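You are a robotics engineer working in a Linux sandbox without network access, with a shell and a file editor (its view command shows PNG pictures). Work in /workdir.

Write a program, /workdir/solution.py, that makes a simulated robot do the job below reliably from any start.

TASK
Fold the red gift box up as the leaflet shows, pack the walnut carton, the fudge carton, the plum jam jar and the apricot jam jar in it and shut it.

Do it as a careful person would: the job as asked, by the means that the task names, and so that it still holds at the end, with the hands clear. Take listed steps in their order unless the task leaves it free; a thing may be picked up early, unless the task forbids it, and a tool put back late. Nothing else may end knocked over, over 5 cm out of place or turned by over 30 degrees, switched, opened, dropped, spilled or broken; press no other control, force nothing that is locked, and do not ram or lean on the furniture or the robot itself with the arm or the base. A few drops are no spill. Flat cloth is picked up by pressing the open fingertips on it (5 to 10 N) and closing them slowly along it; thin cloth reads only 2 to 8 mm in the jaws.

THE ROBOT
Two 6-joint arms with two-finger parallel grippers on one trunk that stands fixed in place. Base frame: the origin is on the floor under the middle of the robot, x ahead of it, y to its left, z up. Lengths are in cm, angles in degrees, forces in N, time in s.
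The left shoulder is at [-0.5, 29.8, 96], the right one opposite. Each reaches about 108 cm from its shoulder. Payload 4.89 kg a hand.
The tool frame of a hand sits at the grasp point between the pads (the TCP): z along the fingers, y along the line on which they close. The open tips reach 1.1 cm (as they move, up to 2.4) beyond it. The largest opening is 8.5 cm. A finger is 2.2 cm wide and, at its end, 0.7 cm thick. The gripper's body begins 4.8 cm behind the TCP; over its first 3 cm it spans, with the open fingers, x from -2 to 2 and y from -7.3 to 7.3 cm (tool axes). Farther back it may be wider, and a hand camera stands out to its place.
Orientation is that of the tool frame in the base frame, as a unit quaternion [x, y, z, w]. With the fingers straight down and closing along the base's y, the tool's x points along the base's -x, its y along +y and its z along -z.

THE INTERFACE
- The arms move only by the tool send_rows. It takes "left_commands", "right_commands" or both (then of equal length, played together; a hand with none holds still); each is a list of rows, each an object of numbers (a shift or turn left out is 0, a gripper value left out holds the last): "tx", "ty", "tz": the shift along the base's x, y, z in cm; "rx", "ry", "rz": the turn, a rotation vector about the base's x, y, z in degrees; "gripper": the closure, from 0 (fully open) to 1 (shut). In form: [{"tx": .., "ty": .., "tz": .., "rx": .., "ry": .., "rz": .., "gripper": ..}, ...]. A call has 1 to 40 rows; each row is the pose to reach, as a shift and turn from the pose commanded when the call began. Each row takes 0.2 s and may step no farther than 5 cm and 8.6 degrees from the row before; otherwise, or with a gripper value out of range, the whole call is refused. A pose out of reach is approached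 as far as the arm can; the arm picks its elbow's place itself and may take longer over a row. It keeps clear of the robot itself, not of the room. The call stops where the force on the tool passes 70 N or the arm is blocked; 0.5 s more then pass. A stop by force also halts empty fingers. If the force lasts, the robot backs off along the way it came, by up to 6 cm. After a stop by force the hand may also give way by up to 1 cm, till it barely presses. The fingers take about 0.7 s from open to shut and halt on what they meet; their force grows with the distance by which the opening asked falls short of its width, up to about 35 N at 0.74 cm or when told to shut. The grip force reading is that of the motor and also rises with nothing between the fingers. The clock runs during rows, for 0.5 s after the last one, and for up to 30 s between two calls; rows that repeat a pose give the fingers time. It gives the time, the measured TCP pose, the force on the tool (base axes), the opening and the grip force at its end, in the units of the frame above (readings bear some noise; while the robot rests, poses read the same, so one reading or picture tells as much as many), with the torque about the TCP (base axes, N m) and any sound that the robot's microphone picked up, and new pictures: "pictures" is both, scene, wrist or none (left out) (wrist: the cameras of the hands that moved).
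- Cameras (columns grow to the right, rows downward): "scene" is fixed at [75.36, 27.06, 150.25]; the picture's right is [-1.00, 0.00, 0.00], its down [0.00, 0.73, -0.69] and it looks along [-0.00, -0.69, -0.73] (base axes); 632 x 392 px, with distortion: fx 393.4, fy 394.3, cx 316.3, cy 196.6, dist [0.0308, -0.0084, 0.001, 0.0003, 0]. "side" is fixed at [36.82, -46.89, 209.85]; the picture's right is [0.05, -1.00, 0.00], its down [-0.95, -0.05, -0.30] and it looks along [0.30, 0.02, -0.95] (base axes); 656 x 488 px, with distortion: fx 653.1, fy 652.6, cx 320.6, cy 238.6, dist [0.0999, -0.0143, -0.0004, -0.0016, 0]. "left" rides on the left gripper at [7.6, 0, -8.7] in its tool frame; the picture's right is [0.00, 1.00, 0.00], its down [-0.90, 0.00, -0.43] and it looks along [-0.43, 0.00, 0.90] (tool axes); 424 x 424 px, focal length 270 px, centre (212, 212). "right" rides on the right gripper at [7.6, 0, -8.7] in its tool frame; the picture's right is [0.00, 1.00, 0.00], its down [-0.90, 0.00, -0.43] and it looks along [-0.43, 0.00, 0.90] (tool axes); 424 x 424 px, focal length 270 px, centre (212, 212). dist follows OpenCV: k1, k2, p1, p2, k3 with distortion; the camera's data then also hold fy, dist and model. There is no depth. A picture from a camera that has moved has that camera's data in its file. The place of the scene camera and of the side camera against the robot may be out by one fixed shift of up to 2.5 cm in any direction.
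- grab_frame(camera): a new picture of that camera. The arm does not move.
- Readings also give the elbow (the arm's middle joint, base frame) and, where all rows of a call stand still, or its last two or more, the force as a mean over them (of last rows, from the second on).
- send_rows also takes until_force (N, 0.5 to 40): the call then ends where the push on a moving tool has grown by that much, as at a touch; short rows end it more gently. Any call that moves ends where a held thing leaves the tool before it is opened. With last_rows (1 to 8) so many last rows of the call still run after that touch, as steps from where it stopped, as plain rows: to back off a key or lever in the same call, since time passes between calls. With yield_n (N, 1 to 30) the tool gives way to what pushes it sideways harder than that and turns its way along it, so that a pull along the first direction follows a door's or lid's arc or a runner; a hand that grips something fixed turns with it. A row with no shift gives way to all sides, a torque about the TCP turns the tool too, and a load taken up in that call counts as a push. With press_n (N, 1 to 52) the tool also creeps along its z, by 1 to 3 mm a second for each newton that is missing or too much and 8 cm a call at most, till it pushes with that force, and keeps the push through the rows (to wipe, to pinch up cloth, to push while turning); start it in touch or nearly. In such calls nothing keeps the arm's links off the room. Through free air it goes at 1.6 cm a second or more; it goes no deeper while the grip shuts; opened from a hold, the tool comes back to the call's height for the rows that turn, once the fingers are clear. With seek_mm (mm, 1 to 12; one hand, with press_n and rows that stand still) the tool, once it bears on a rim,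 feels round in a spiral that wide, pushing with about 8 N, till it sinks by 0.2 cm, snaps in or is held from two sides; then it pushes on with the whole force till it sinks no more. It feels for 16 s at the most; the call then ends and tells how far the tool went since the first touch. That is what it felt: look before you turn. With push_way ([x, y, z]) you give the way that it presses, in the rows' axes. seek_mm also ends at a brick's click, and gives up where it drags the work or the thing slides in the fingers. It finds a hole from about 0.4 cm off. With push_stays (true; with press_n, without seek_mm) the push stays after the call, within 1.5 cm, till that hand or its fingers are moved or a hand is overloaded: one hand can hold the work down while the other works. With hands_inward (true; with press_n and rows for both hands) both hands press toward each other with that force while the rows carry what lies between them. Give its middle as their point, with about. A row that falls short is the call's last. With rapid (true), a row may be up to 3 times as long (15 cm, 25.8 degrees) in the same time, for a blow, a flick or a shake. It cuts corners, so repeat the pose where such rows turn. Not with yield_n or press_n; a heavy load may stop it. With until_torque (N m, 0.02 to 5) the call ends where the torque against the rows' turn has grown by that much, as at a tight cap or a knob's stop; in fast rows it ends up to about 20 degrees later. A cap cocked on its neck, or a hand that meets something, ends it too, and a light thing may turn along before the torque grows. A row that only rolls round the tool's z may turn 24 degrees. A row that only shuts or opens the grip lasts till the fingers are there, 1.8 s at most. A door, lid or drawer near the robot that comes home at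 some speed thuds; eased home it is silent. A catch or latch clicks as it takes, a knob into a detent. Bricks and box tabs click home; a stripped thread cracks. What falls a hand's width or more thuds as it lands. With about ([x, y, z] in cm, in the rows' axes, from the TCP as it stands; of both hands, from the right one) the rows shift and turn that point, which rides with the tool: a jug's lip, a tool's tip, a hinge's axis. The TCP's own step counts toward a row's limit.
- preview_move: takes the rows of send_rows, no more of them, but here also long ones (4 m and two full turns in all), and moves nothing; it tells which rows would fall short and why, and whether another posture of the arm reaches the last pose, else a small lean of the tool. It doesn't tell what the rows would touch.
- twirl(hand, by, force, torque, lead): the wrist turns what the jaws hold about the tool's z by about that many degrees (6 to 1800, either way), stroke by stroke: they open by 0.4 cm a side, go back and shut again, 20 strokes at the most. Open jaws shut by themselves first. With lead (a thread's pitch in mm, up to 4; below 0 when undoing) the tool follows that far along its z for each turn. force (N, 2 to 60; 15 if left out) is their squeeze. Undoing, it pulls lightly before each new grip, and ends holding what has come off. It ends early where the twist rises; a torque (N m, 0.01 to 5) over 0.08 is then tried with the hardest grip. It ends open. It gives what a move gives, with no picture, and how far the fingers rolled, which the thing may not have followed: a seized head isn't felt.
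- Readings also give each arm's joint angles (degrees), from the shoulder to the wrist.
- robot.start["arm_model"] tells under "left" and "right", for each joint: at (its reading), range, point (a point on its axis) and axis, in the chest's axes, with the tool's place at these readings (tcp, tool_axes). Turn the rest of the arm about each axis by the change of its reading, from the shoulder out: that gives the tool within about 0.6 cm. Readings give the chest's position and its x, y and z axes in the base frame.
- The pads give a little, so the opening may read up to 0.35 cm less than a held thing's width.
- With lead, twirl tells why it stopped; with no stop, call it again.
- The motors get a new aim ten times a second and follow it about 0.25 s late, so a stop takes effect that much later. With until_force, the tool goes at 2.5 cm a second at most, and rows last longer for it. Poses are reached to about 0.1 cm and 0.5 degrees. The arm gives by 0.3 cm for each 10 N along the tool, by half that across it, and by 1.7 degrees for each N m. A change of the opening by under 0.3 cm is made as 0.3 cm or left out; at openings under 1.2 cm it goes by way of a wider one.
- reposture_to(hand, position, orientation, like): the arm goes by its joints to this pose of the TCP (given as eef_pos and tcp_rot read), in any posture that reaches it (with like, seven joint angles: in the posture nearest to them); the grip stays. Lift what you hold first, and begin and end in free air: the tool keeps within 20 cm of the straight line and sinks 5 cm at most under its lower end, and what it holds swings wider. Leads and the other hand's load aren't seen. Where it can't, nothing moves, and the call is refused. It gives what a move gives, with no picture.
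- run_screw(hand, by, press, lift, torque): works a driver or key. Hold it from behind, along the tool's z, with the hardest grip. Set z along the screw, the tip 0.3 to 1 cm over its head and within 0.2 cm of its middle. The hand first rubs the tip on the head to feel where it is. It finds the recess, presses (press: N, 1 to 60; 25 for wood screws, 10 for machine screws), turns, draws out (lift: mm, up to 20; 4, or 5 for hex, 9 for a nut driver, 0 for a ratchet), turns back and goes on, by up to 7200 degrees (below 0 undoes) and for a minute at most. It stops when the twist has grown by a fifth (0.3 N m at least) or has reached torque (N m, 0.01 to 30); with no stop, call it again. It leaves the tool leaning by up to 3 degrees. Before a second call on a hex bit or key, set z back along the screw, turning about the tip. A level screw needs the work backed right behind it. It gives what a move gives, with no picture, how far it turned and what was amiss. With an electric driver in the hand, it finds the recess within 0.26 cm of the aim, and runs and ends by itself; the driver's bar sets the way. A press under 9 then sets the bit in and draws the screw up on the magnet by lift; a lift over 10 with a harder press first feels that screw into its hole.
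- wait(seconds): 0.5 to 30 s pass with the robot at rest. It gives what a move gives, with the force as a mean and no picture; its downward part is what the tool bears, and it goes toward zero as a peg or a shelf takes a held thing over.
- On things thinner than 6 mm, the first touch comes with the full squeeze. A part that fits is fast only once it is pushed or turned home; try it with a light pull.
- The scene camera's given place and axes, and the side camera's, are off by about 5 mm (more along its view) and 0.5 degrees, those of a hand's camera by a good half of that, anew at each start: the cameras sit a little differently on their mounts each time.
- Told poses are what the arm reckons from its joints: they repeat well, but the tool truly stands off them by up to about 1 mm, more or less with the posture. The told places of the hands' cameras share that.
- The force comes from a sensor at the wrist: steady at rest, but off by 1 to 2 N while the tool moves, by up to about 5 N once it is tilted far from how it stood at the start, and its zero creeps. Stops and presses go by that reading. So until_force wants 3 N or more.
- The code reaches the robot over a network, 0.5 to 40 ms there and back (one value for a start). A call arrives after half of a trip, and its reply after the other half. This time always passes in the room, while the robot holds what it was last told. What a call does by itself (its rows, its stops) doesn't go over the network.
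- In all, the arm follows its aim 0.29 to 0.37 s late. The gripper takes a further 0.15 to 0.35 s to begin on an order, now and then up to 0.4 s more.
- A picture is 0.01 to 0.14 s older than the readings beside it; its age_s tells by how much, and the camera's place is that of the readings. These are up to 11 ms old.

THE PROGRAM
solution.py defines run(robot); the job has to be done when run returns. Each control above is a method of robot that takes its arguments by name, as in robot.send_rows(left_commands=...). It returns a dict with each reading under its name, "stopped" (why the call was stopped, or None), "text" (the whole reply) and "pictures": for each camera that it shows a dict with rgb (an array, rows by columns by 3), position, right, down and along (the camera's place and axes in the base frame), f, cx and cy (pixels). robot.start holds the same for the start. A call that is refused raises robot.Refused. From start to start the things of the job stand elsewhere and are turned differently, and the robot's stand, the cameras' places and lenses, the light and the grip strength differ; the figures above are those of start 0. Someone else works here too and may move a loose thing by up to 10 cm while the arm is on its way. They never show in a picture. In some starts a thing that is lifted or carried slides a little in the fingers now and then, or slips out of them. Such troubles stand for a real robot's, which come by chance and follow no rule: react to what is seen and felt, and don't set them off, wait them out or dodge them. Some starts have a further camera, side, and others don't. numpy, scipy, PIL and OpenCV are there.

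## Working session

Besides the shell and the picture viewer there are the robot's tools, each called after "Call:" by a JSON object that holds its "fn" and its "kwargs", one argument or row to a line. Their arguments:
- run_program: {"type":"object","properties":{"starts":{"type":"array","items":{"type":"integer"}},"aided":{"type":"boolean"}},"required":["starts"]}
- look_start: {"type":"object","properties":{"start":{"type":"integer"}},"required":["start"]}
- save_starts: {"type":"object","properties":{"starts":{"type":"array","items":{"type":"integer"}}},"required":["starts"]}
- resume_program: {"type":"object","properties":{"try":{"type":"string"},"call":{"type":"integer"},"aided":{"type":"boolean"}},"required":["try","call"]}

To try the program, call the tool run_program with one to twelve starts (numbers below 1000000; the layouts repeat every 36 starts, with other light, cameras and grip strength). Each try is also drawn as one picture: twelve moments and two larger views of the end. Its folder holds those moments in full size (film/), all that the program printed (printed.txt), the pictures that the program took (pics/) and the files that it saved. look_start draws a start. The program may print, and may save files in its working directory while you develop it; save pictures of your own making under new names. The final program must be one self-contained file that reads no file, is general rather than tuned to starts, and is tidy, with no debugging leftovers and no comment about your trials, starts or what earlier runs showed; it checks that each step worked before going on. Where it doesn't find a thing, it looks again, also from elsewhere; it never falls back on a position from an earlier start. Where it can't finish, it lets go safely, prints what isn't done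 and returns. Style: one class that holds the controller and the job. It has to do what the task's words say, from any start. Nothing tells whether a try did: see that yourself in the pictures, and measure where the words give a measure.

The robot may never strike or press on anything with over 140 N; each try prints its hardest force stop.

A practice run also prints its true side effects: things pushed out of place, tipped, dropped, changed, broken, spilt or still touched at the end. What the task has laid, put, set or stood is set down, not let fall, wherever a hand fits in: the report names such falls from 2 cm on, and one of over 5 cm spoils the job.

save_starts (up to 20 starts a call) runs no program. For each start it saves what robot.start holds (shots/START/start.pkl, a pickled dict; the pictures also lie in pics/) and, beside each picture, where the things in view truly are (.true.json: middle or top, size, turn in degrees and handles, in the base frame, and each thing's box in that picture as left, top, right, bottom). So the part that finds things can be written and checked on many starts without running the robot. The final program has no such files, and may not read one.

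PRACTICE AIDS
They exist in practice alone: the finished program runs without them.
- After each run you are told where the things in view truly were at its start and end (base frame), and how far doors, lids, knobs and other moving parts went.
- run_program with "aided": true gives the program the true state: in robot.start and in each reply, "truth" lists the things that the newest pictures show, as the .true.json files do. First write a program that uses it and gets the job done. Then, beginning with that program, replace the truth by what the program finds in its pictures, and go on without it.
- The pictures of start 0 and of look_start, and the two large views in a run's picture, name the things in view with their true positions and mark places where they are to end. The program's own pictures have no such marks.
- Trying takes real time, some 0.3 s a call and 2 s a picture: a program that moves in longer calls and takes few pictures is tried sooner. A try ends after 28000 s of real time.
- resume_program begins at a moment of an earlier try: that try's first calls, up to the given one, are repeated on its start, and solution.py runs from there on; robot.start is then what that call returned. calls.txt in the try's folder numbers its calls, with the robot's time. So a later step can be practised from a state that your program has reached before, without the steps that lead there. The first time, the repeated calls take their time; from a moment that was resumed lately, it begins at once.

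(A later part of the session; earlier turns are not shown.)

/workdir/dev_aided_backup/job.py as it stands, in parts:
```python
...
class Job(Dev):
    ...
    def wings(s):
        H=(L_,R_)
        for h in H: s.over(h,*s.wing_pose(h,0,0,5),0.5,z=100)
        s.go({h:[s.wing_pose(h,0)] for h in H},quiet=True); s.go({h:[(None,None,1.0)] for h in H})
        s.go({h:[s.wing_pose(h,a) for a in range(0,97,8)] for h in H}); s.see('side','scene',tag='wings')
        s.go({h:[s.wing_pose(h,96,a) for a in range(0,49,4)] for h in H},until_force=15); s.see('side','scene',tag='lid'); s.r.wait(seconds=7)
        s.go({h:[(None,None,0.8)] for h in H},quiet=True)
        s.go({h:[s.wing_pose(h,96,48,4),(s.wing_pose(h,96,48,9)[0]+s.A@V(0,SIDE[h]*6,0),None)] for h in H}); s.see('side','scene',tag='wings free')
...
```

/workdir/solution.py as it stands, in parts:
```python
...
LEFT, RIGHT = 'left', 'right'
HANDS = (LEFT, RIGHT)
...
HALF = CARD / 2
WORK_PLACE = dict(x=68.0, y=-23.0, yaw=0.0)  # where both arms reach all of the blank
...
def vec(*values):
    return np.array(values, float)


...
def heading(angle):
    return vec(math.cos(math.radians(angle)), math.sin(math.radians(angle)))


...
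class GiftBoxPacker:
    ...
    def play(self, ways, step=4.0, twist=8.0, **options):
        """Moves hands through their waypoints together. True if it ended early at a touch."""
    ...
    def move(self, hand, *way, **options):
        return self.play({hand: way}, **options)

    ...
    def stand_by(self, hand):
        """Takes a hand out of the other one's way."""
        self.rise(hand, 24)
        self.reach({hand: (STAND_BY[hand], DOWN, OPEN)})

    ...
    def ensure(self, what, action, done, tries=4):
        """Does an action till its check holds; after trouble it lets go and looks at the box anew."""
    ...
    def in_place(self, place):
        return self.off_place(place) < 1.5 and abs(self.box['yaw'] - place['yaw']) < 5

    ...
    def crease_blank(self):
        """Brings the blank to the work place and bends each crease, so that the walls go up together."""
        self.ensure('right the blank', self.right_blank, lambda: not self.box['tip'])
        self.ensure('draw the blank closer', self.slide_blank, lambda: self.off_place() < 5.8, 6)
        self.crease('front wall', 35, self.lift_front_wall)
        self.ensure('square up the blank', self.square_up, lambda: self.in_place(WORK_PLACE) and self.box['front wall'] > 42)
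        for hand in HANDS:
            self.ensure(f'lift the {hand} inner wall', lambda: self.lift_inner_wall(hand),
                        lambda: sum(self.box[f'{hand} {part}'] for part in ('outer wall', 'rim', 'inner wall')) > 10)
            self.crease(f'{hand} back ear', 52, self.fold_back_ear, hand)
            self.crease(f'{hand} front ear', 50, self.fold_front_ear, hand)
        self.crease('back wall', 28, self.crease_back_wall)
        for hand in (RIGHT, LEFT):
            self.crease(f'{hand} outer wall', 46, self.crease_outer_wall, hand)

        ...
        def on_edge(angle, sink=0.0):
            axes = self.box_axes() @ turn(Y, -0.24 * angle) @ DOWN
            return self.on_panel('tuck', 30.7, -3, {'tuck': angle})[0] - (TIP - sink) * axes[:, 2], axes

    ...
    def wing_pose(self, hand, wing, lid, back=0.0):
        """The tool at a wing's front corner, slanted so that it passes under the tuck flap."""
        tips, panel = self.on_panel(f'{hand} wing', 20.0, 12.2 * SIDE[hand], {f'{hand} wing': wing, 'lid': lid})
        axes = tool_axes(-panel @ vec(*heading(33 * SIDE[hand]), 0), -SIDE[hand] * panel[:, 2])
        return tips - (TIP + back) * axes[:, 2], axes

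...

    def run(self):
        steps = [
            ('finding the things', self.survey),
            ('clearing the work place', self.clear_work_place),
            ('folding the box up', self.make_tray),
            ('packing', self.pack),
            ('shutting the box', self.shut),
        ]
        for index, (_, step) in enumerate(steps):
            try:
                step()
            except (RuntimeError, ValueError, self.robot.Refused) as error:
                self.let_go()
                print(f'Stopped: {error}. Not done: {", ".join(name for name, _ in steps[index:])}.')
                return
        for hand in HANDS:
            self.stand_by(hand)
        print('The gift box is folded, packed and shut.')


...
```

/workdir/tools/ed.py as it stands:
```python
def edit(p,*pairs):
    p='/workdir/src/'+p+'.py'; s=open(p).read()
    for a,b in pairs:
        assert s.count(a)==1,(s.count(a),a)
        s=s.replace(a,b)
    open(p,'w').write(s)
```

View /workdir/runs/086_start237/film.png

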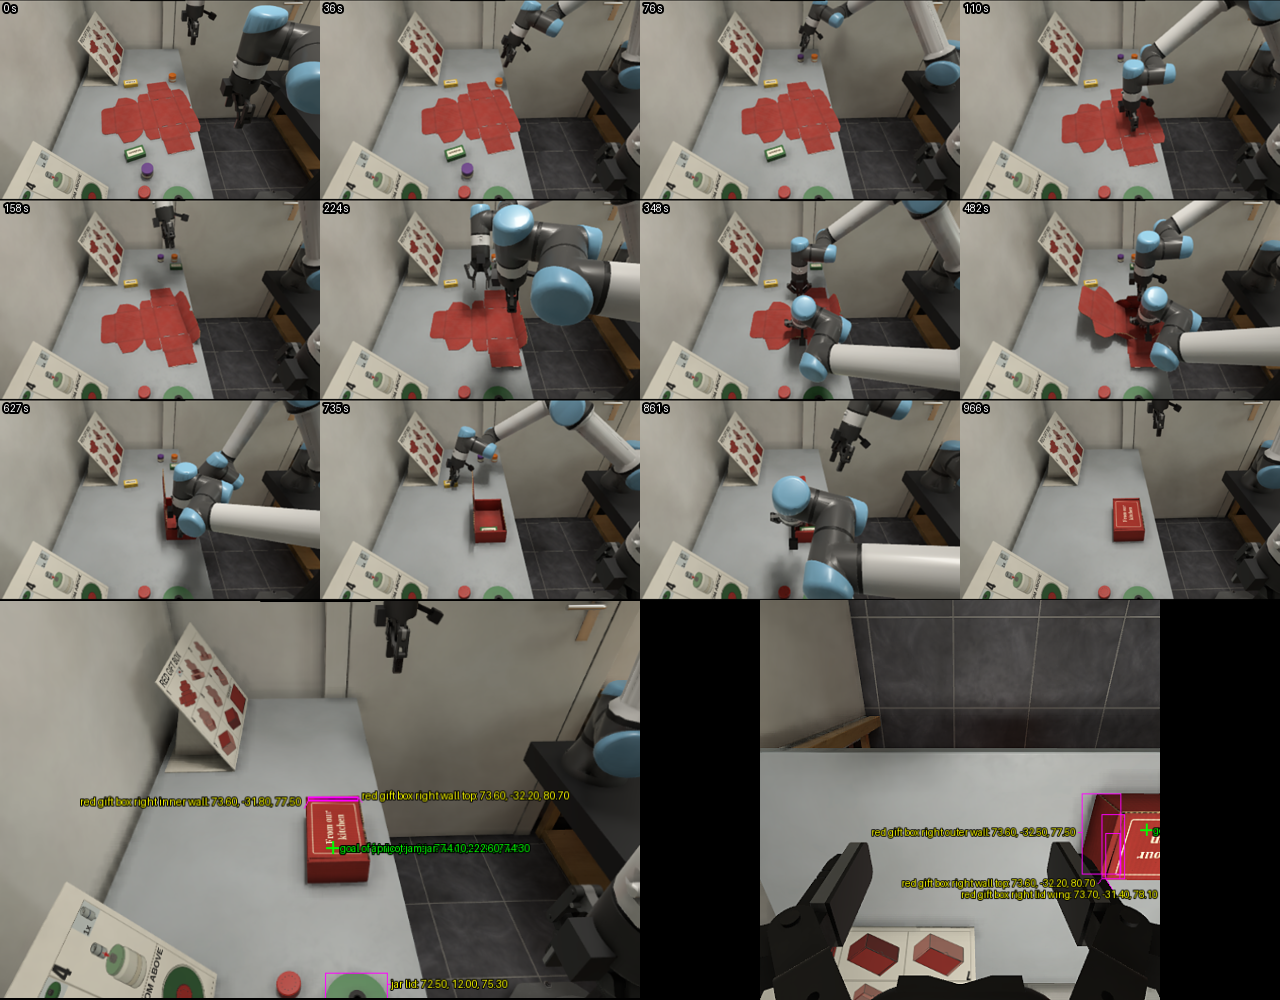

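View /workdir/runs/086_start241/film.png

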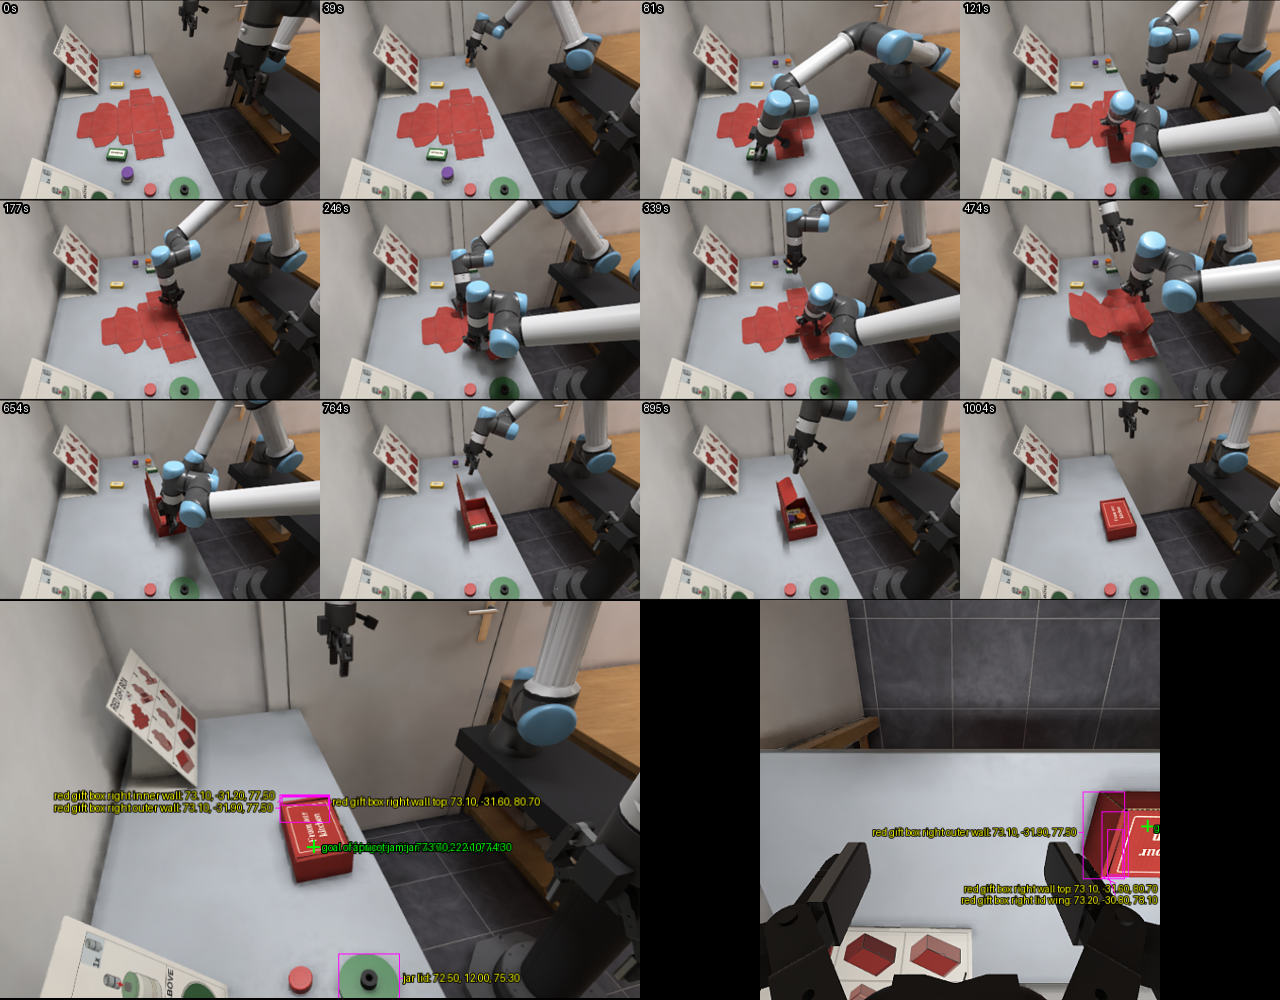

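```bash
cd /workdir; ls runs/086_start230; head -5 runs/086_start230/calls.txt | cut -c1-200; for d in runs/086_*; do echo -n "$d: "; grep -ciE "thud" $d/calls.txt | tr '\n' ' '; grep -ciE "left the tool" $d/calls.txt | tr '\n' ' '; cat $d/printed.txt | tr '\n' ' '; echo; done; awk 'length>120 {print FILENAME": "length": "$0}' src/[a-d]*.py; python3 -m pyflakes solution.py 2>&1 | head
```

```text
calls.txt
film
film.png
pics
printed.txt
solution.py
1 1.6 s send_rows
2 3.3 s send_rows
3 5.4 s send_rows
4 5.4 s grab_frame
5 8.5 s send_rows
runs/086_start230: 0 0 The gift box is folded, packed and shut. 
runs/086_start231: 0 0 The gift box is folded, packed and shut. 
runs/086_start232: 0 0 The gift box is folded, packed and shut. 
runs/086_start233: 0 0 The gift box is folded, packed and shut. 
runs/086_start234: 0 0 The gift box is folded, packed and shut. 
runs/086_start235: 0 0 The gift box is folded, packed and shut. 
runs/086_start236: 0 0 The gift box is folded, packed and shut. 
runs/086_start237: 0 0 The gift box is folded, packed and shut. 
runs/086_start238: 0 0 The gift box is folded, packed and shut. 
runs/086_start239: 0 0 The gift box is folded, packed and shut. 
runs/086_start240: 0 0 The gift box is folded, packed and shut. 
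runs/086_start241: 0 0 The gift box is folded, packed and shut. 
src/c_vision.py: 122:                 if cv2.contourArea(cv2.convexHull(contour)) > 150 and 1 < contour.min() and contour.max() < len(mask) - 2:
src/c_vision.py: 121:             fit = min((least_squares(errors, [x, y, yaw, 0], max_nfev=15) for yaw in (-60, 0, 60)), key=lambda f: f.cost)
src/d_job.py: 122:         return vec(9.8, HALF) + 6.63 * heading(outer) + 0.69 * heading(outer + rim) + depth * heading(outer + rim + inner)
src/d_job.py: 125:         self.ensure('square up the blank', self.square_up, lambda: self.in_place(WORK_PLACE) and self.box['front wall'] > 42)
src/d_job.py: 122:         self.move(RIGHT, *[on_edge(now + a, sink) for a, sink in ((8, 0.25), (16, 0.25), (24, 0.2), (32, 0.1))], step=0.6)
src/d_job.py: 121:             self.play({hand: [self.wing_pose(hand, a, lid) for a in np.linspace(wings[hand], 96, 13)] for hand in HANDS})
python3.13: No module named pyflakes
```

```bash
cd /workdir; PYTHONPATH=tools python3 - <<'E'
from ed import edit
edit('c_vision',
("""                if cv2.contourArea(cv2.convexHull(contour)) > 150 and 1 < contour.min() and contour.max() < len(mask) - 2:
""","""                whole = 1 < contour.min() and contour.max() < len(mask) - 2
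                if whole and cv2.contourArea(cv2.convexHull(contour)) > 150:
"""),
("""            fit = min((least_squares(errors, [x, y, yaw, 0], max_nfev=15) for yaw in (-60, 0, 60)), key=lambda f: f.cost)
""","""            fit = min((least_squares(errors, [x, y, yaw, 0], max_nfev=15) for yaw in (-60, 0, 60)),
                      key=lambda result: result.cost)
"""))
edit('d_job',
("""        return vec(9.8, HALF) + 6.63 * heading(outer) + 0.69 * heading(outer + rim) + depth * heading(outer + rim + inner)
""","""        crease = vec(9.8, HALF) + 6.63 * heading(outer) + 0.69 * heading(outer + rim)
        return crease + depth * heading(outer + rim + inner)
"""),
("""        self.ensure('square up the blank', self.square_up, lambda: self.in_place(WORK_PLACE) and self.box['front wall'] > 42)
""","""        self.ensure('square up the blank', self.square_up,
                    lambda: self.in_place(WORK_PLACE) and self.box['front wall'] > 42)
"""),
("""        self.move(RIGHT, *[on_edge(now + a, sink) for a, sink in ((8, 0.25), (16, 0.25), (24, 0.2), (32, 0.1))], step=0.6)
""","""        bend = ((8, 0.25), (16, 0.25), (24, 0.2), (32, 0.1))
        self.move(RIGHT, *[on_edge(now + a, sink) for a, sink in bend], step=0.6)
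"""),
("""            self.play({hand: [self.wing_pose(hand, a, lid) for a in np.linspace(wings[hand], 96, 13)] for hand in HANDS})
            if self.play({hand: [self.wing_pose(hand, 96, a) for a in np.linspace(lid, 50, 13)] for hand in HANDS},
                         until_force=15):
""","""            fold = {hand: [self.wing_pose(hand, a, lid) for a in np.linspace(wings[hand], 96, 13)] for hand in HANDS}
            lower = {hand: [self.wing_pose(hand, 96, a) for a in np.linspace(lid, 50, 13)] for hand in HANDS}
            self.play(fold)
            if self.play(lower, until_force=15):
"""),
("""    def run(self):
""","""    def withdraw(self):
        for hand in HANDS:
            self.stand_by(hand)

    def run(self):
"""),
("""            ('shutting the box', self.shut),
""","""            ('shutting the box', self.shut),
            ('taking the hands away', self.withdraw),
"""),
("""                return
        for hand in HANDS:
            self.stand_by(hand)
        print(""","""                return
        print("""))
E
python3 tools/build.py final; awk 'length>120' solution.py; diff dev/final_086.py solution.py | head -80; cp solution.py dev/final_087.py; cp -r src dev/src_087
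```

```text
unused: set()
555c555,556
<                 if cv2.contourArea(cv2.convexHull(contour)) > 150 and 1 < contour.min() and contour.max() < len(mask) - 2:
---
>                 whole = 1 < contour.min() and contour.max() < len(mask) - 2
>                 if whole and cv2.contourArea(cv2.convexHull(contour)) > 150:
573c574,575
<             fit = min((least_squares(errors, [x, y, yaw, 0], max_nfev=15) for yaw in (-60, 0, 60)), key=lambda f: f.cost)
---
>             fit = min((least_squares(errors, [x, y, yaw, 0], max_nfev=15) for yaw in (-60, 0, 60)),
>                       key=lambda result: result.cost)
865c867,868
<         return vec(9.8, HALF) + 6.63 * heading(outer) + 0.69 * heading(outer + rim) + depth * heading(outer + rim + inner)
---
>         crease = vec(9.8, HALF) + 6.63 * heading(outer) + 0.69 * heading(outer + rim)
>         return crease + depth * heading(outer + rim + inner)
913c916,917
<         self.ensure('square up the blank', self.square_up, lambda: self.in_place(WORK_PLACE) and self.box['front wall'] > 42)
---
>         self.ensure('square up the blank', self.square_up,
>                     lambda: self.in_place(WORK_PLACE) and self.box['front wall'] > 42)
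1137c1141,1142
<         self.move(RIGHT, *[on_edge(now + a, sink) for a, sink in ((8, 0.25), (16, 0.25), (24, 0.2), (32, 0.1))], step=0.6)
---
>         bend = ((8, 0.25), (16, 0.25), (24, 0.2), (32, 0.1))
>         self.move(RIGHT, *[on_edge(now + a, sink) for a, sink in bend], step=0.6)
1159,1161c1164,1167
<             self.play({hand: [self.wing_pose(hand, a, lid) for a in np.linspace(wings[hand], 96, 13)] for hand in HANDS})
<             if self.play({hand: [self.wing_pose(hand, 96, a) for a in np.linspace(lid, 50, 13)] for hand in HANDS},
<                          until_force=15):
---
>             fold = {hand: [self.wing_pose(hand, a, lid) for a in np.linspace(wings[hand], 96, 13)] for hand in HANDS}
>             lower = {hand: [self.wing_pose(hand, 96, a) for a in np.linspace(lid, 50, 13)] for hand in HANDS}
>             self.play(fold)
>             if self.play(lower, until_force=15):
1239a1246,1249
>     def withdraw(self):
>         for hand in HANDS:
>             self.stand_by(hand)
> 
1246a1257
>             ('taking the hands away', self.withdraw),
1255,1256d1265
<         for hand in HANDS:
<             self.stand_by(hand)
```

Call:
{"fn": "run_program", "kwargs": {
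  "starts": [242,243,244,245,246,247,248,249,250,251,252,253]
}}

```text
start 242: the program ran to its end; ended at 961 s after 526 calls; force stops 0; side effects: none; picture: runs/087_start242/film.png
truly, at the start (base frame, cm): red gift box middle [75.4, -27.5, 74.1], turned -96.0 degrees; walnut carton middle [86.7, -1.8, 75.1], turned -114.0 degrees; red gift box inside top [75.8, -27.6, 74.3], turned -96.0 degrees; fudge carton middle [85.3, -57.8, 75.1], turned -124.0 degrees; plum jam jar middle [69.1, -4.5, 76.0], turned -118.0 degrees; apricot jam jar middle [70.0, -63.9, 76.0], turned -110.0 degrees; jar lid middle [72.5, 12.0, 75.3], turned 0.0 degrees; red gift box left inner wall middle [77.6, -7.3, 74.1], turned to 0.0 degrees (shut 90.0, open 0.0); airlock cap middle [83.5, 8.5, 74.8], turned 0.0 degrees; red gift box left front ear middle [67.4, -14.3, 74.1], turned to -0.0 degrees (shut 90.0, open 0.0); airlock float middle [83.5, 15.5, 75.7], turned 0.0 degrees; red gift box left wall top middle [77.2, -10.8, 74.1], turned to 0.0 degrees (shut 90.0, open 0.0); sauerkraut jar middle [77.5, 27.0, 80.2], turned -90.0 degrees; red gift box left outer wall middle [76.8, -14.5, 74.1], turned to 0.0 degrees (shut 90.0, open 0.0); red gift box left back ear middle [86.0, -16.4, 74.1], turned to 0.0 degrees (shut 90.0, open 0.0); red gift box right front ear middle [64.8, -38.7, 74.1], turned to -0.0 degrees (shut 90.0, open 0.0)
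truly, at the end (base frame, cm): red gift box middle [72.2, -22.0, 74.1], turned -90.0 degrees; walnut carton middle [72.3, -16.8, 75.4], turned -92.0 degrees; red gift box inside top [72.6, -22.0, 74.3], turned -90.0 degrees; fudge carton middle [72.8, -27.2, 75.4], turned -86.0 degrees; plum jam jar middle [75.5, -22.1, 76.3], turned -146.0 degrees; apricot jam jar middle [69.8, -22.0, 76.3], turned -111.0 degrees; sauerkraut jar middle [77.5, 27.0, 80.2], turned -90.0 degrees; red gift box right wall top middle [72.2, -31.6, 80.7], turned to 90.7 degrees (shut 90.0, open 0.0); jar lid middle [72.5, 12.0, 75.3], turned 0.0 degrees; stoneware weight middle [70.5, 41.0, 75.4], turned 0.0 degrees; red gift box right front ear middle [68.7, -31.5, 77.4], turned to 89.5 degrees (shut 90.0, open 0.0); red gift box right outer wall middle [72.2, -31.9, 77.5], turned to 89.6 degrees (shut 90.0, open 0.0); red gift box right lid wing middle [72.2, -30.8, 78.1], turned to 89.1 degrees (shut 90.0, open 0.0); red gift box right inner wall middle [72.2, -31.2, 77.5], turned to 88.7 degrees (shut 90.0, open 0.0); red gift box right back ear middle [75.5, -31.6, 77.3], turned to 89.6 degrees (shut 90.0, open 0.0); airlock float middle [83.5, 15.5, 75.7], turned 0.0 degrees
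truly, parts that move: red gift box left inner wall turns from 90 (shut) to 0 (open) degrees: 0 at the start, 0 to 107.6 on the way, 88.5 at the end; red gift box left front ear turns from 90 (shut) to 0 (open) degrees: -0 at the start, -0 to 111.1 on the way, 89.5 at the end; red gift box left wall top turns from 90 (shut) to 0 (open) degrees: 0 at the start, -0.2 to 99.5 on the way, 91.8 at the end; red gift box left outer wall turns from 90 (shut) to 0 (open) degrees: 0 at the start, 0 to 103.1 on the way, 89.6 at the end; red gift box left back ear turns from 90 (shut) to 0 (open) degrees: 0 at the start, 0 to 108.2 on the way, 89.6 at the end; red gift box right front ear turns from 90 (shut) to 0 (open) degrees: -0 at the start, -0 to 111.1 on the way, 89.5 at the end; red gift box right inner wall turns from 90 (shut) to 0 (open) degrees: 0 at the start, 0 to 107.4 on the way, 88.7 at the end; red gift box front wall turns from 90 (shut) to 0 (open) degrees: 0 at the start, 0 to 105.6 on the way, 89.2 at the end
The gift box is folded, packed and shut.

start 243: the program ran to its end; ended at 943 s after 541 calls; force stops 0; side effects: none; picture: runs/087_start243/film.png
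truly, at the start (base frame, cm): red gift box middle [73.6, -31.2, 74.1], turned -70.0 degrees; walnut carton middle [91.4, -7.9, 75.1], turned -100.0 degrees; red gift box inside top [74.0, -31.1, 74.3], turned -70.0 degrees; fudge carton middle [88.5, -59.0, 75.1], turned -111.0 degrees; plum jam jar middle [76.5, -1.2, 76.0], turned -120.0 degrees; apricot jam jar middle [76.9, -65.4, 76.0], turned -119.0 degrees; red gift box right front ear middle [69.1, -45.9, 74.1], turned to -0.0 degrees (shut 90.0, open 0.0); red gift box front wall middle [64.8, -34.4, 74.1], turned to 0.0 degrees (shut 90.0, open 0.0); red gift box right wall top middle [79.4, -47.0, 74.1], turned to 0.0 degrees (shut 90.0, open 0.0); red gift box right outer wall middle [78.1, -43.6, 74.1], turned to 0.0 degrees (shut 90.0, open 0.0); red gift box right inner wall middle [80.6, -50.3, 74.1], turned to 0.0 degrees (shut 90.0, open 0.0); jar lid middle [72.5, 12.0, 75.3], turned 0.0 degrees; red gift box left inner wall middle [66.7, -12.0, 74.1], turned to 0.0 degrees (shut 90.0, open 0.0); red gift box left wall top middle [67.9, -15.4, 74.1], turned to 0.0 degrees (shut 90.0, open 0.0); red gift box right back ear middle [86.6, -39.5, 74.1], turned to 0.0 degrees (shut 90.0, open 0.0); red gift box left front ear middle [60.7, -22.8, 74.1], turned to -0.0 degrees (shut 90.0, open 0.0)
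truly, at the end (base frame, cm): red gift box middle [73.3, -22.0, 74.1], turned -90.0 degrees; walnut carton middle [73.1, -16.8, 75.4], turned -89.0 degrees; red gift box inside top [73.7, -22.0, 74.3], turned -90.0 degrees; fudge carton middle [73.7, -27.4, 75.4], turned -87.0 degrees; plum jam jar middle [76.7, -22.0, 76.3], turned -140.0 degrees; apricot jam jar middle [70.7, -22.0, 76.3], turned -120.0 degrees; jar lid middle [72.5, 12.0, 75.3], turned 0.0 degrees; red gift box right wall top middle [73.2, -31.6, 80.7], turned to 91.3 degrees (shut 90.0, open 0.0); red gift box right front ear middle [69.8, -31.5, 77.4], turned to 89.5 degrees (shut 90.0, open 0.0); red gift box right outer wall middle [73.2, -31.9, 77.5], turned to 89.6 degrees (shut 90.0, open 0.0); red gift box right lid wing middle [73.3, -30.8, 78.1], turned to 89.1 degrees (shut 90.0, open 0.0); red gift box right inner wall middle [73.2, -31.2, 77.5], turned to 88.1 degrees (shut 90.0, open 0.0); red gift box right back ear middle [76.6, -31.6, 77.3], turned to 89.6 degrees (shut 90.0, open 0.0); airlock float middle [83.5, 15.5, 75.7], turned 0.0 degrees; red gift box lid middle [73.3, -22.0, 80.5], turned to 91.1 degrees (shut 90.0, open 0.0); red gift box front wall middle [67.1, -22.0, 77.4], turned to 89.3 degrees (shut 90.0, open 0.0)
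truly, parts that move: red gift box right front ear turns from 90 (shut) to 0 (open) degrees: -0 at the start, -0 to 108 on the way, 89.5 at the end; red gift box front wall turns from 90 (shut) to 0 (open) degrees: 0 at the start, 0 to 104.8 on the way, 89.3 at the end; red gift box right wall top turns from 90 (shut) to 0 (open) degrees: 0 at the start, 0 to 99.3 on the way, 91.3 at the end; red gift box right outer wall turns from 90 (shut) to 0 (open) degrees: 0 at the start, -0.1 to 100.7 on the way, 89.6 at the end; red gift box right inner wall turns from 90 (shut) to 0 (open) degrees: 0 at the start, 0 to 106.6 on the way, 88.1 at the end; red gift box left inner wall turns from 90 (shut) to 0 (open) degrees: 0 at the start, 0 to 108.2 on the way, 85.7 at the end; red gift box left wall top turns from 90 (shut) to 0 (open) degrees: 0 at the start, -0.1 to 99.2 on the way, 94.7 at the end; red gift box right back ear turns from 90 (shut) to 0 (open) degrees: 0 at the start, 0 to 109 on the way, 89.6 at the end
The gift box is folded, packed and shut.

start 244: the program ran to its end; ended at 965 s after 534 calls; force stops 0; side effects: none; picture: runs/087_start244/film.png
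truly, at the start (base frame, cm): red gift box middle [73.5, -28.6, 74.1], turned -99.0 degrees; walnut carton middle [95.0, -6.0, 75.1], turned -110.0 degrees; red gift box inside top [73.8, -28.7, 74.3], turned -99.0 degrees; fudge carton middle [83.3, -51.6, 75.1], turned -80.0 degrees; plum jam jar middle [66.5, -4.8, 76.0], turned -73.0 degrees; apricot jam jar middle [76.0, -64.4, 76.0], turned -97.0 degrees; red gift box right front ear middle [62.4, -39.3, 74.1], turned to -0.0 degrees (shut 90.0, open 0.0); red gift box left front ear middle [66.1, -15.1, 74.1], turned to -0.0 degrees (shut 90.0, open 0.0); jar lid middle [72.5, 12.0, 75.3], turned 0.0 degrees; red gift box left inner wall middle [76.5, -8.5, 74.1], turned to 0.0 degrees (shut 90.0, open 0.0); red gift box left wall top middle [76.0, -12.0, 74.1], turned to 0.0 degrees (shut 90.0, open 0.0); red gift box right inner wall middle [70.4, -48.8, 74.1], turned to 0.0 degrees (shut 90.0, open 0.0); red gift box right wall top middle [70.9, -45.2, 74.1], turned to 0.0 degrees (shut 90.0, open 0.0); red gift box left outer wall middle [75.4, -15.6, 74.1], turned to 0.0 degrees (shut 90.0, open 0.0); red gift box right outer wall middle [71.5, -41.6, 74.1], turned to 0.0 degrees (shut 90.0, open 0.0); red gift box front wall middle [64.1, -27.2, 74.1], turned to 0.0 degrees (shut 90.0, open 0.0)
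truly, at the end (base frame, cm): red gift box middle [73.2, -22.0, 74.1], turned -91.0 degrees; walnut carton middle [73.2, -16.7, 75.4], turned -90.0 degrees; red gift box inside top [73.6, -22.0, 74.3], turned -91.0 degrees; fudge carton middle [73.5, -27.2, 75.4], turned -92.0 degrees; plum jam jar middle [76.4, -22.0, 76.3], turned -103.0 degrees; apricot jam jar middle [71.0, -21.8, 76.3], turned -98.0 degrees; jar lid middle [72.5, 12.0, 75.3], turned 0.0 degrees; red gift box right wall top middle [73.1, -31.5, 80.8], turned to 90.1 degrees (shut 90.0, open 0.0); red gift box right front ear middle [69.7, -31.4, 77.4], turned to 89.5 degrees (shut 90.0, open 0.0); red gift box right outer wall middle [73.1, -31.8, 77.5], turned to 89.6 degrees (shut 90.0, open 0.0); red gift box right lid wing middle [73.2, -30.7, 78.1], turned to 89.1 degrees (shut 90.0, open 0.0); red gift box right inner wall middle [73.1, -31.1, 77.5], turned to 89.3 degrees (shut 90.0, open 0.0); red gift box right back ear middle [76.4, -31.5, 77.3], turned to 89.6 degrees (shut 90.0, open 0.0); airlock float middle [83.5, 15.5, 75.7], turned 0.0 degrees; red gift box lid middle [73.2, -22.0, 80.5], turned to 91.1 degrees (shut 90.0, open 0.0); red gift box front wall middle [67.0, -21.9, 77.4], turned to 89.2 degrees (shut 90.0, open 0.0)
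truly, parts that move: red gift box right front ear turns from 90 (shut) to 0 (open) degrees: -0 at the start, -0 to 111.8 on the way, 89.5 at the end; red gift box left front ear turns from 90 (shut) to 0 (open) degrees: -0 at the start, -0 to 108.5 on the way, 89.5 at the end; red gift box left inner wall turns from 90 (shut) to 0 (open) degrees: 0 at the start, 0 to 106.3 on the way, 88.3 at the end; red gift box left wall top turns from 90 (shut) to 0 (open) degrees: 0 at the start, -0.3 to 99.2 on the way, 92.1 at the end; red gift box right inner wall turns from 90 (shut) to 0 (open) degrees: 0 at the start, 0 to 110.4 on the way, 89.3 at the end; red gift box right wall top turns from 90 (shut) to 0 (open) degrees: 0 at the start, 0 to 99.4 on the way, 90.1 at the end; red gift box left outer wall turns from 90 (shut) to 0 (open) degrees: 0 at the start, -0.1 to 101.5 on the way, 89.6 at the end; red gift box right outer wall turns from 90 (shut) to 0 (open) degrees: 0 at the start, -0.1 to 103.4 on the way, 89.6 at the end
The gift box is folded, packed and shut.

start 245: the program ran to its end; ended at 980 s after 544 calls; force stops 0; side effects: none; picture: runs/087_start245/film.png
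truly, at the start (base frame, cm): red gift box middle [74.9, -29.9, 74.1], turned -95.0 degrees; walnut carton middle [87.5, -5.6, 75.1], turned -71.0 degrees; red gift box inside top [75.3, -30.0, 74.3], turned -95.0 degrees; fudge carton middle [89.5, -50.6, 75.1], turned -91.0 degrees; plum jam jar middle [67.0, -6.3, 76.0], turned -89.0 degrees; apricot jam jar middle [74.1, -59.0, 76.0], turned -82.0 degrees; red gift box right front ear middle [64.5, -41.3, 74.1], turned to -0.0 degrees (shut 90.0, open 0.0); jar lid middle [72.5, 12.0, 75.3], turned 0.0 degrees; red gift box left front ear middle [66.7, -16.9, 74.1], turned to -0.0 degrees (shut 90.0, open 0.0); red gift box left inner wall middle [76.7, -9.6, 74.1], turned to 0.0 degrees (shut 90.0, open 0.0); red gift box front wall middle [65.5, -29.1, 74.1], turned to 0.0 degrees (shut 90.0, open 0.0); red gift box right wall top middle [73.4, -46.6, 74.1], turned to 0.0 degrees (shut 90.0, open 0.0); red gift box right outer wall middle [73.7, -43.0, 74.1], turned to 0.0 degrees (shut 90.0, open 0.0); red gift box right inner wall middle [73.1, -50.2, 74.1], turned to 0.0 degrees (shut 90.0, open 0.0); red gift box left wall top middle [76.4, -13.2, 74.1], turned to 0.0 degrees (shut 90.0, open 0.0); red gift box left outer wall middle [76.1, -16.8, 74.1], turned to 0.0 degrees (shut 90.0, open 0.0)
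truly, at the end (base frame, cm): red gift box middle [73.6, -22.2, 74.1], turned -91.0 degrees; walnut carton middle [73.6, -17.0, 75.4], turned -91.0 degrees; red gift box inside top [74.0, -22.2, 74.3], turned -91.0 degrees; fudge carton middle [74.1, -27.5, 75.4], turned -87.0 degrees; plum jam jar middle [76.9, -22.2, 76.3], turned -118.0 degrees; apricot jam jar middle [71.2, -22.1, 76.3], turned -84.0 degrees; sauerkraut jar middle [77.5, 27.0, 80.2], turned -90.0 degrees; jar lid middle [72.5, 12.0, 75.3], turned 0.0 degrees; red gift box right wall top middle [73.5, -31.7, 80.7], turned to 91.6 degrees (shut 90.0, open 0.0); red gift box right front ear middle [70.0, -31.6, 77.4], turned to 89.5 degrees (shut 90.0, open 0.0); red gift box right outer wall middle [73.5, -32.0, 77.5], turned to 89.6 degrees (shut 90.0, open 0.0); red gift box right lid wing middle [73.5, -30.9, 78.1], turned to 89.1 degrees (shut 90.0, open 0.0); red gift box right inner wall middle [73.5, -31.3, 77.5], turned to 87.7 degrees (shut 90.0, open 0.0); red gift box right back ear middle [76.8, -31.7, 77.3], turned to 89.6 degrees (shut 90.0, open 0.0); airlock float middle [83.5, 15.5, 75.7], turned 0.0 degrees; red gift box lid middle [73.6, -22.2, 80.5], turned to 91.1 degrees (shut 90.0, open 0.0)
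truly, parts that move: red gift box right front ear turns from 90 (shut) to 0 (open) degrees: -0 at the start, -0 to 107.8 on the way, 89.5 at the end; red gift box left front ear turns from 90 (shut) to 0 (open) degrees: -0 at the start, -0 to 117.5 on the way, 89.5 at the end; red gift box left inner wall turns from 90 (shut) to 0 (open) degrees: 0 at the start, 0 to 108.3 on the way, 90.5 at the end; red gift box front wall turns from 90 (shut) to 0 (open) degrees: 0 at the start, 0 to 105.4 on the way, 89.2 at the end; red gift box right wall top turns from 90 (shut) to 0 (open) degrees: 0 at the start, -0.1 to 99.6 on the way, 91.6 at the end; red gift box right outer wall turns from 90 (shut) to 0 (open) degrees: 0 at the start, -0.1 to 100.7 on the way, 89.6 at the end; red gift box right inner wall turns from 90 (shut) to 0 (open) degrees: 0 at the start, 0 to 101.1 on the way, 87.7 at the end; red gift box left wall top turns from 90 (shut) to 0 (open) degrees: 0 at the start, 0 to 99.4 on the way, 89.9 at the end
The gift box is folded, packed and shut.

start 246: the program ran to its end; ended at 979 s after 538 calls; force stops 0; side effects: none; picture: runs/087_start246/film.png
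truly, at the start (base frame, cm): red gift box middle [75.3, -29.3, 74.1], turned -85.0 degrees; walnut carton middle [87.1, -2.8, 75.1], turned -92.0 degrees; red gift box inside top [75.7, -29.2, 74.3], turned -85.0 degrees; fudge carton middle [88.8, -55.7, 75.1], turned -84.0 degrees; plum jam jar middle [65.5, -0.3, 76.0], turned -74.0 degrees; apricot jam jar middle [66.2, -60.5, 76.0], turned -78.0 degrees; jar lid middle [72.5, 12.0, 75.3], turned 0.0 degrees; red gift box right front ear middle [67.1, -42.3, 74.1], turned to -0.0 degrees (shut 90.0, open 0.0); red gift box left inner wall middle [73.5, -9.0, 74.1], turned to 0.0 degrees (shut 90.0, open 0.0); red gift box left wall top middle [73.8, -12.5, 74.1], turned to 0.0 degrees (shut 90.0, open 0.0); red gift box left front ear middle [64.9, -17.9, 74.1], turned to -0.0 degrees (shut 90.0, open 0.0); red gift box right inner wall middle [77.1, -49.5, 74.1], turned to 0.0 degrees (shut 90.0, open 0.0); red gift box right wall top middle [76.8, -46.0, 74.1], turned to 0.0 degrees (shut 90.0, open 0.0); airlock cap middle [83.5, 8.5, 74.8], turned 0.0 degrees; red gift box right outer wall middle [76.5, -42.4, 74.1], turned to 0.0 degrees (shut 90.0, open 0.0); sauerkraut jar middle [77.5, 27.0, 80.2], turned -90.0 degrees
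truly, at the end (base frame, cm): red gift box middle [73.2, -22.7, 74.1], turned -90.0 degrees; walnut carton middle [73.2, -17.5, 75.4], turned -90.0 degrees; red gift box inside top [73.6, -22.7, 74.3], turned -90.0 degrees; fudge carton middle [73.7, -27.9, 75.4], turned -89.0 degrees; plum jam jar middle [76.5, -22.6, 76.3], turned -106.0 degrees; apricot jam jar middle [70.9, -22.6, 76.3], turned -79.0 degrees; red gift box right wall top middle [73.1, -32.2, 80.7], turned to 91.3 degrees (shut 90.0, open 0.0); jar lid middle [72.5, 12.0, 75.3], turned 0.0 degrees; red gift box right front ear middle [69.7, -32.2, 77.4], turned to 89.5 degrees (shut 90.0, open 0.0); red gift box right outer wall middle [73.1, -32.5, 77.5], turned to 89.6 degrees (shut 90.0, open 0.0); red gift box right lid wing middle [73.2, -31.4, 78.1], turned to 89.1 degrees (shut 90.0, open 0.0); red gift box right inner wall middle [73.1, -31.8, 77.5], turned to 88.1 degrees (shut 90.0, open 0.0); red gift box right back ear middle [76.5, -32.2, 77.3], turned to 89.6 degrees (shut 90.0, open 0.0); airlock float middle [83.5, 15.5, 75.7], turned 0.0 degrees; red gift box lid middle [73.2, -22.7, 80.5], turned to 91.1 degrees (shut 90.0, open 0.0); red gift box front wall middle [67.0, -22.6, 77.4], turned to 89.3 degrees (shut 90.0, open 0.0)
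truly, parts that move: red gift box right front ear turns from 90 (shut) to 0 (open) degrees: -0 at the start, -0 to 112.1 on the way, 89.5 at the end; red gift box left inner wall turns from 90 (shut) to 0 (open) degrees: 0 at the start, 0 to 109.9 on the way, 86.1 at the end; red gift box left wall top turns from 90 (shut) to 0 (open) degrees: 0 at the start, -0.2 to 99.1 on the way, 93.9 at the end; red gift box left front ear turns from 90 (shut) to 0 (open) degrees: -0 at the start, -0 to 108.9 on the way, 89.5 at the end; red gift box right inner wall turns from 90 (shut) to 0 (open) degrees: 0 at the start, 0 to 109 on the way, 88.1 at the end; red gift box right wall top turns from 90 (shut) to 0 (open) degrees: 0 at the start, -0.1 to 99.3 on the way, 91.3 at the end; red gift box right outer wall turns from 90 (shut) to 0 (open) degrees: 0 at the start, -0.1 to 103.6 on the way, 89.6 at the end; red gift box left outer wall turns from 90 (shut) to 0 (open) degrees: 0 at the start, -0.1 to 101.8 on the way, 89.6 at the end
The gift box is folded, packed and shut.

start 247: the program ran to its end; ended at 951 s after 549 calls; force stops 0; side effects: none; picture: runs/087_start247/film.png
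truly, at the start (base frame, cm): red gift box middle [78.8, -30.1, 74.1], turned -86.0 degrees; walnut carton middle [99.4, -9.2, 75.1], turned -109.0 degrees; red gift box inside top [79.2, -30.1, 74.3], turned -86.0 degrees; fudge carton middle [82.4, -59.3, 75.1], turned -94.0 degrees; plum jam jar middle [67.6, -0.6, 76.0], turned -87.0 degrees; apricot jam jar middle [66.4, -61.1, 76.0], turned -80.0 degrees; jar lid middle [72.5, 12.0, 75.3], turned 0.0 degrees; red gift box left inner wall middle [77.2, -9.8, 74.1], turned to 0.0 degrees (shut 90.0, open 0.0); sauerkraut jar middle [77.5, 27.0, 80.2], turned -90.0 degrees; red gift box left front ear middle [68.6, -18.6, 74.1], turned to -0.0 degrees (shut 90.0, open 0.0); airlock cap middle [83.5, 8.5, 74.8], turned 0.0 degrees; red gift box right front ear middle [70.4, -43.0, 74.1], turned to -0.0 degrees (shut 90.0, open 0.0); airlock float middle [83.5, 15.5, 75.7], turned 0.0 degrees; red gift box left wall top middle [77.5, -13.4, 74.1], turned to 0.0 degrees (shut 90.0, open 0.0); red gift box left outer wall middle [77.8, -17.0, 74.1], turned to 0.0 degrees (shut 90.0, open 0.0); red gift box front wall middle [69.4, -30.8, 74.1], turned to 0.0 degrees (shut 90.0, open 0.0)
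truly, at the end (base frame, cm): red gift box middle [73.1, -21.9, 74.1], turned -90.0 degrees; walnut carton middle [72.9, -16.7, 75.4], turned -89.0 degrees; red gift box inside top [73.5, -21.9, 74.3], turned -90.0 degrees; fudge carton middle [73.3, -27.2, 75.4], turned -91.0 degrees; plum jam jar middle [76.2, -22.0, 76.3], turned -119.0 degrees; apricot jam jar middle [70.5, -22.0, 76.3], turned -80.0 degrees; sauerkraut jar middle [77.5, 27.0, 80.2], turned -90.0 degrees; jar lid middle [72.5, 12.0, 75.3], turned 0.0 degrees; red gift box right wall top middle [73.1, -31.4, 80.7], turned to 91.6 degrees (shut 90.0, open 0.0); stoneware weight middle [70.5, 41.0, 75.4], turned 0.0 degrees; red gift box right front ear middle [69.7, -31.4, 77.4], turned to 89.5 degrees (shut 90.0, open 0.0); red gift box right outer wall middle [73.1, -31.7, 77.5], turned to 89.6 degrees (shut 90.0, open 0.0); red gift box right lid wing middle [73.2, -30.6, 78.1], turned to 89.1 degrees (shut 90.0, open 0.0); red gift box right inner wall middle [73.1, -31.0, 77.5], turned to 87.8 degrees (shut 90.0, open 0.0); red gift box right back ear middle [76.4, -31.4, 77.3], turned to 89.6 degrees (shut 90.0, open 0.0); airlock body middle [81.5, 41.0, 77.7], turned 0.0 degrees
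truly, parts that move: red gift box left inner wall turns from 90 (shut) to 0 (open) degrees: 0 at the start, 0 to 108 on the way, 85.5 at the end; red gift box left front ear turns from 90 (shut) to 0 (open) degrees: -0 at the start, -0 to 111.8 on the way, 89.5 at the end; red gift box right front ear turns from 90 (shut) to 0 (open) degrees: -0 at the start, -0 to 110.8 on the way, 89.5 at the end; red gift box left wall top turns from 90 (shut) to 0 (open) degrees: 0 at the start, -0.2 to 99.2 on the way, 94.8 at the end; red gift box left outer wall turns from 90 (shut) to 0 (open) degrees: 0 at the start, -0.1 to 103.6 on the way, 89.6 at the end; red gift box front wall turns from 90 (shut) to 0 (open) degrees: 0 at the start, 0 to 106.1 on the way, 89.2 at the end; red gift box right inner wall turns from 90 (shut) to 0 (open) degrees: 0 at the start, 0 to 110.3 on the way, 87.8 at the end; red gift box right wall top turns from 90 (shut) to 0 (open) degrees: 0 at the start, -0.1 to 99.3 on the way, 91.6 at the end
The gift box is folded, packed and shut.

start 248: the program ran to its end; ended at 990 s after 539 calls; force stops 0; side effects: none; picture: runs/087_start248/film.png
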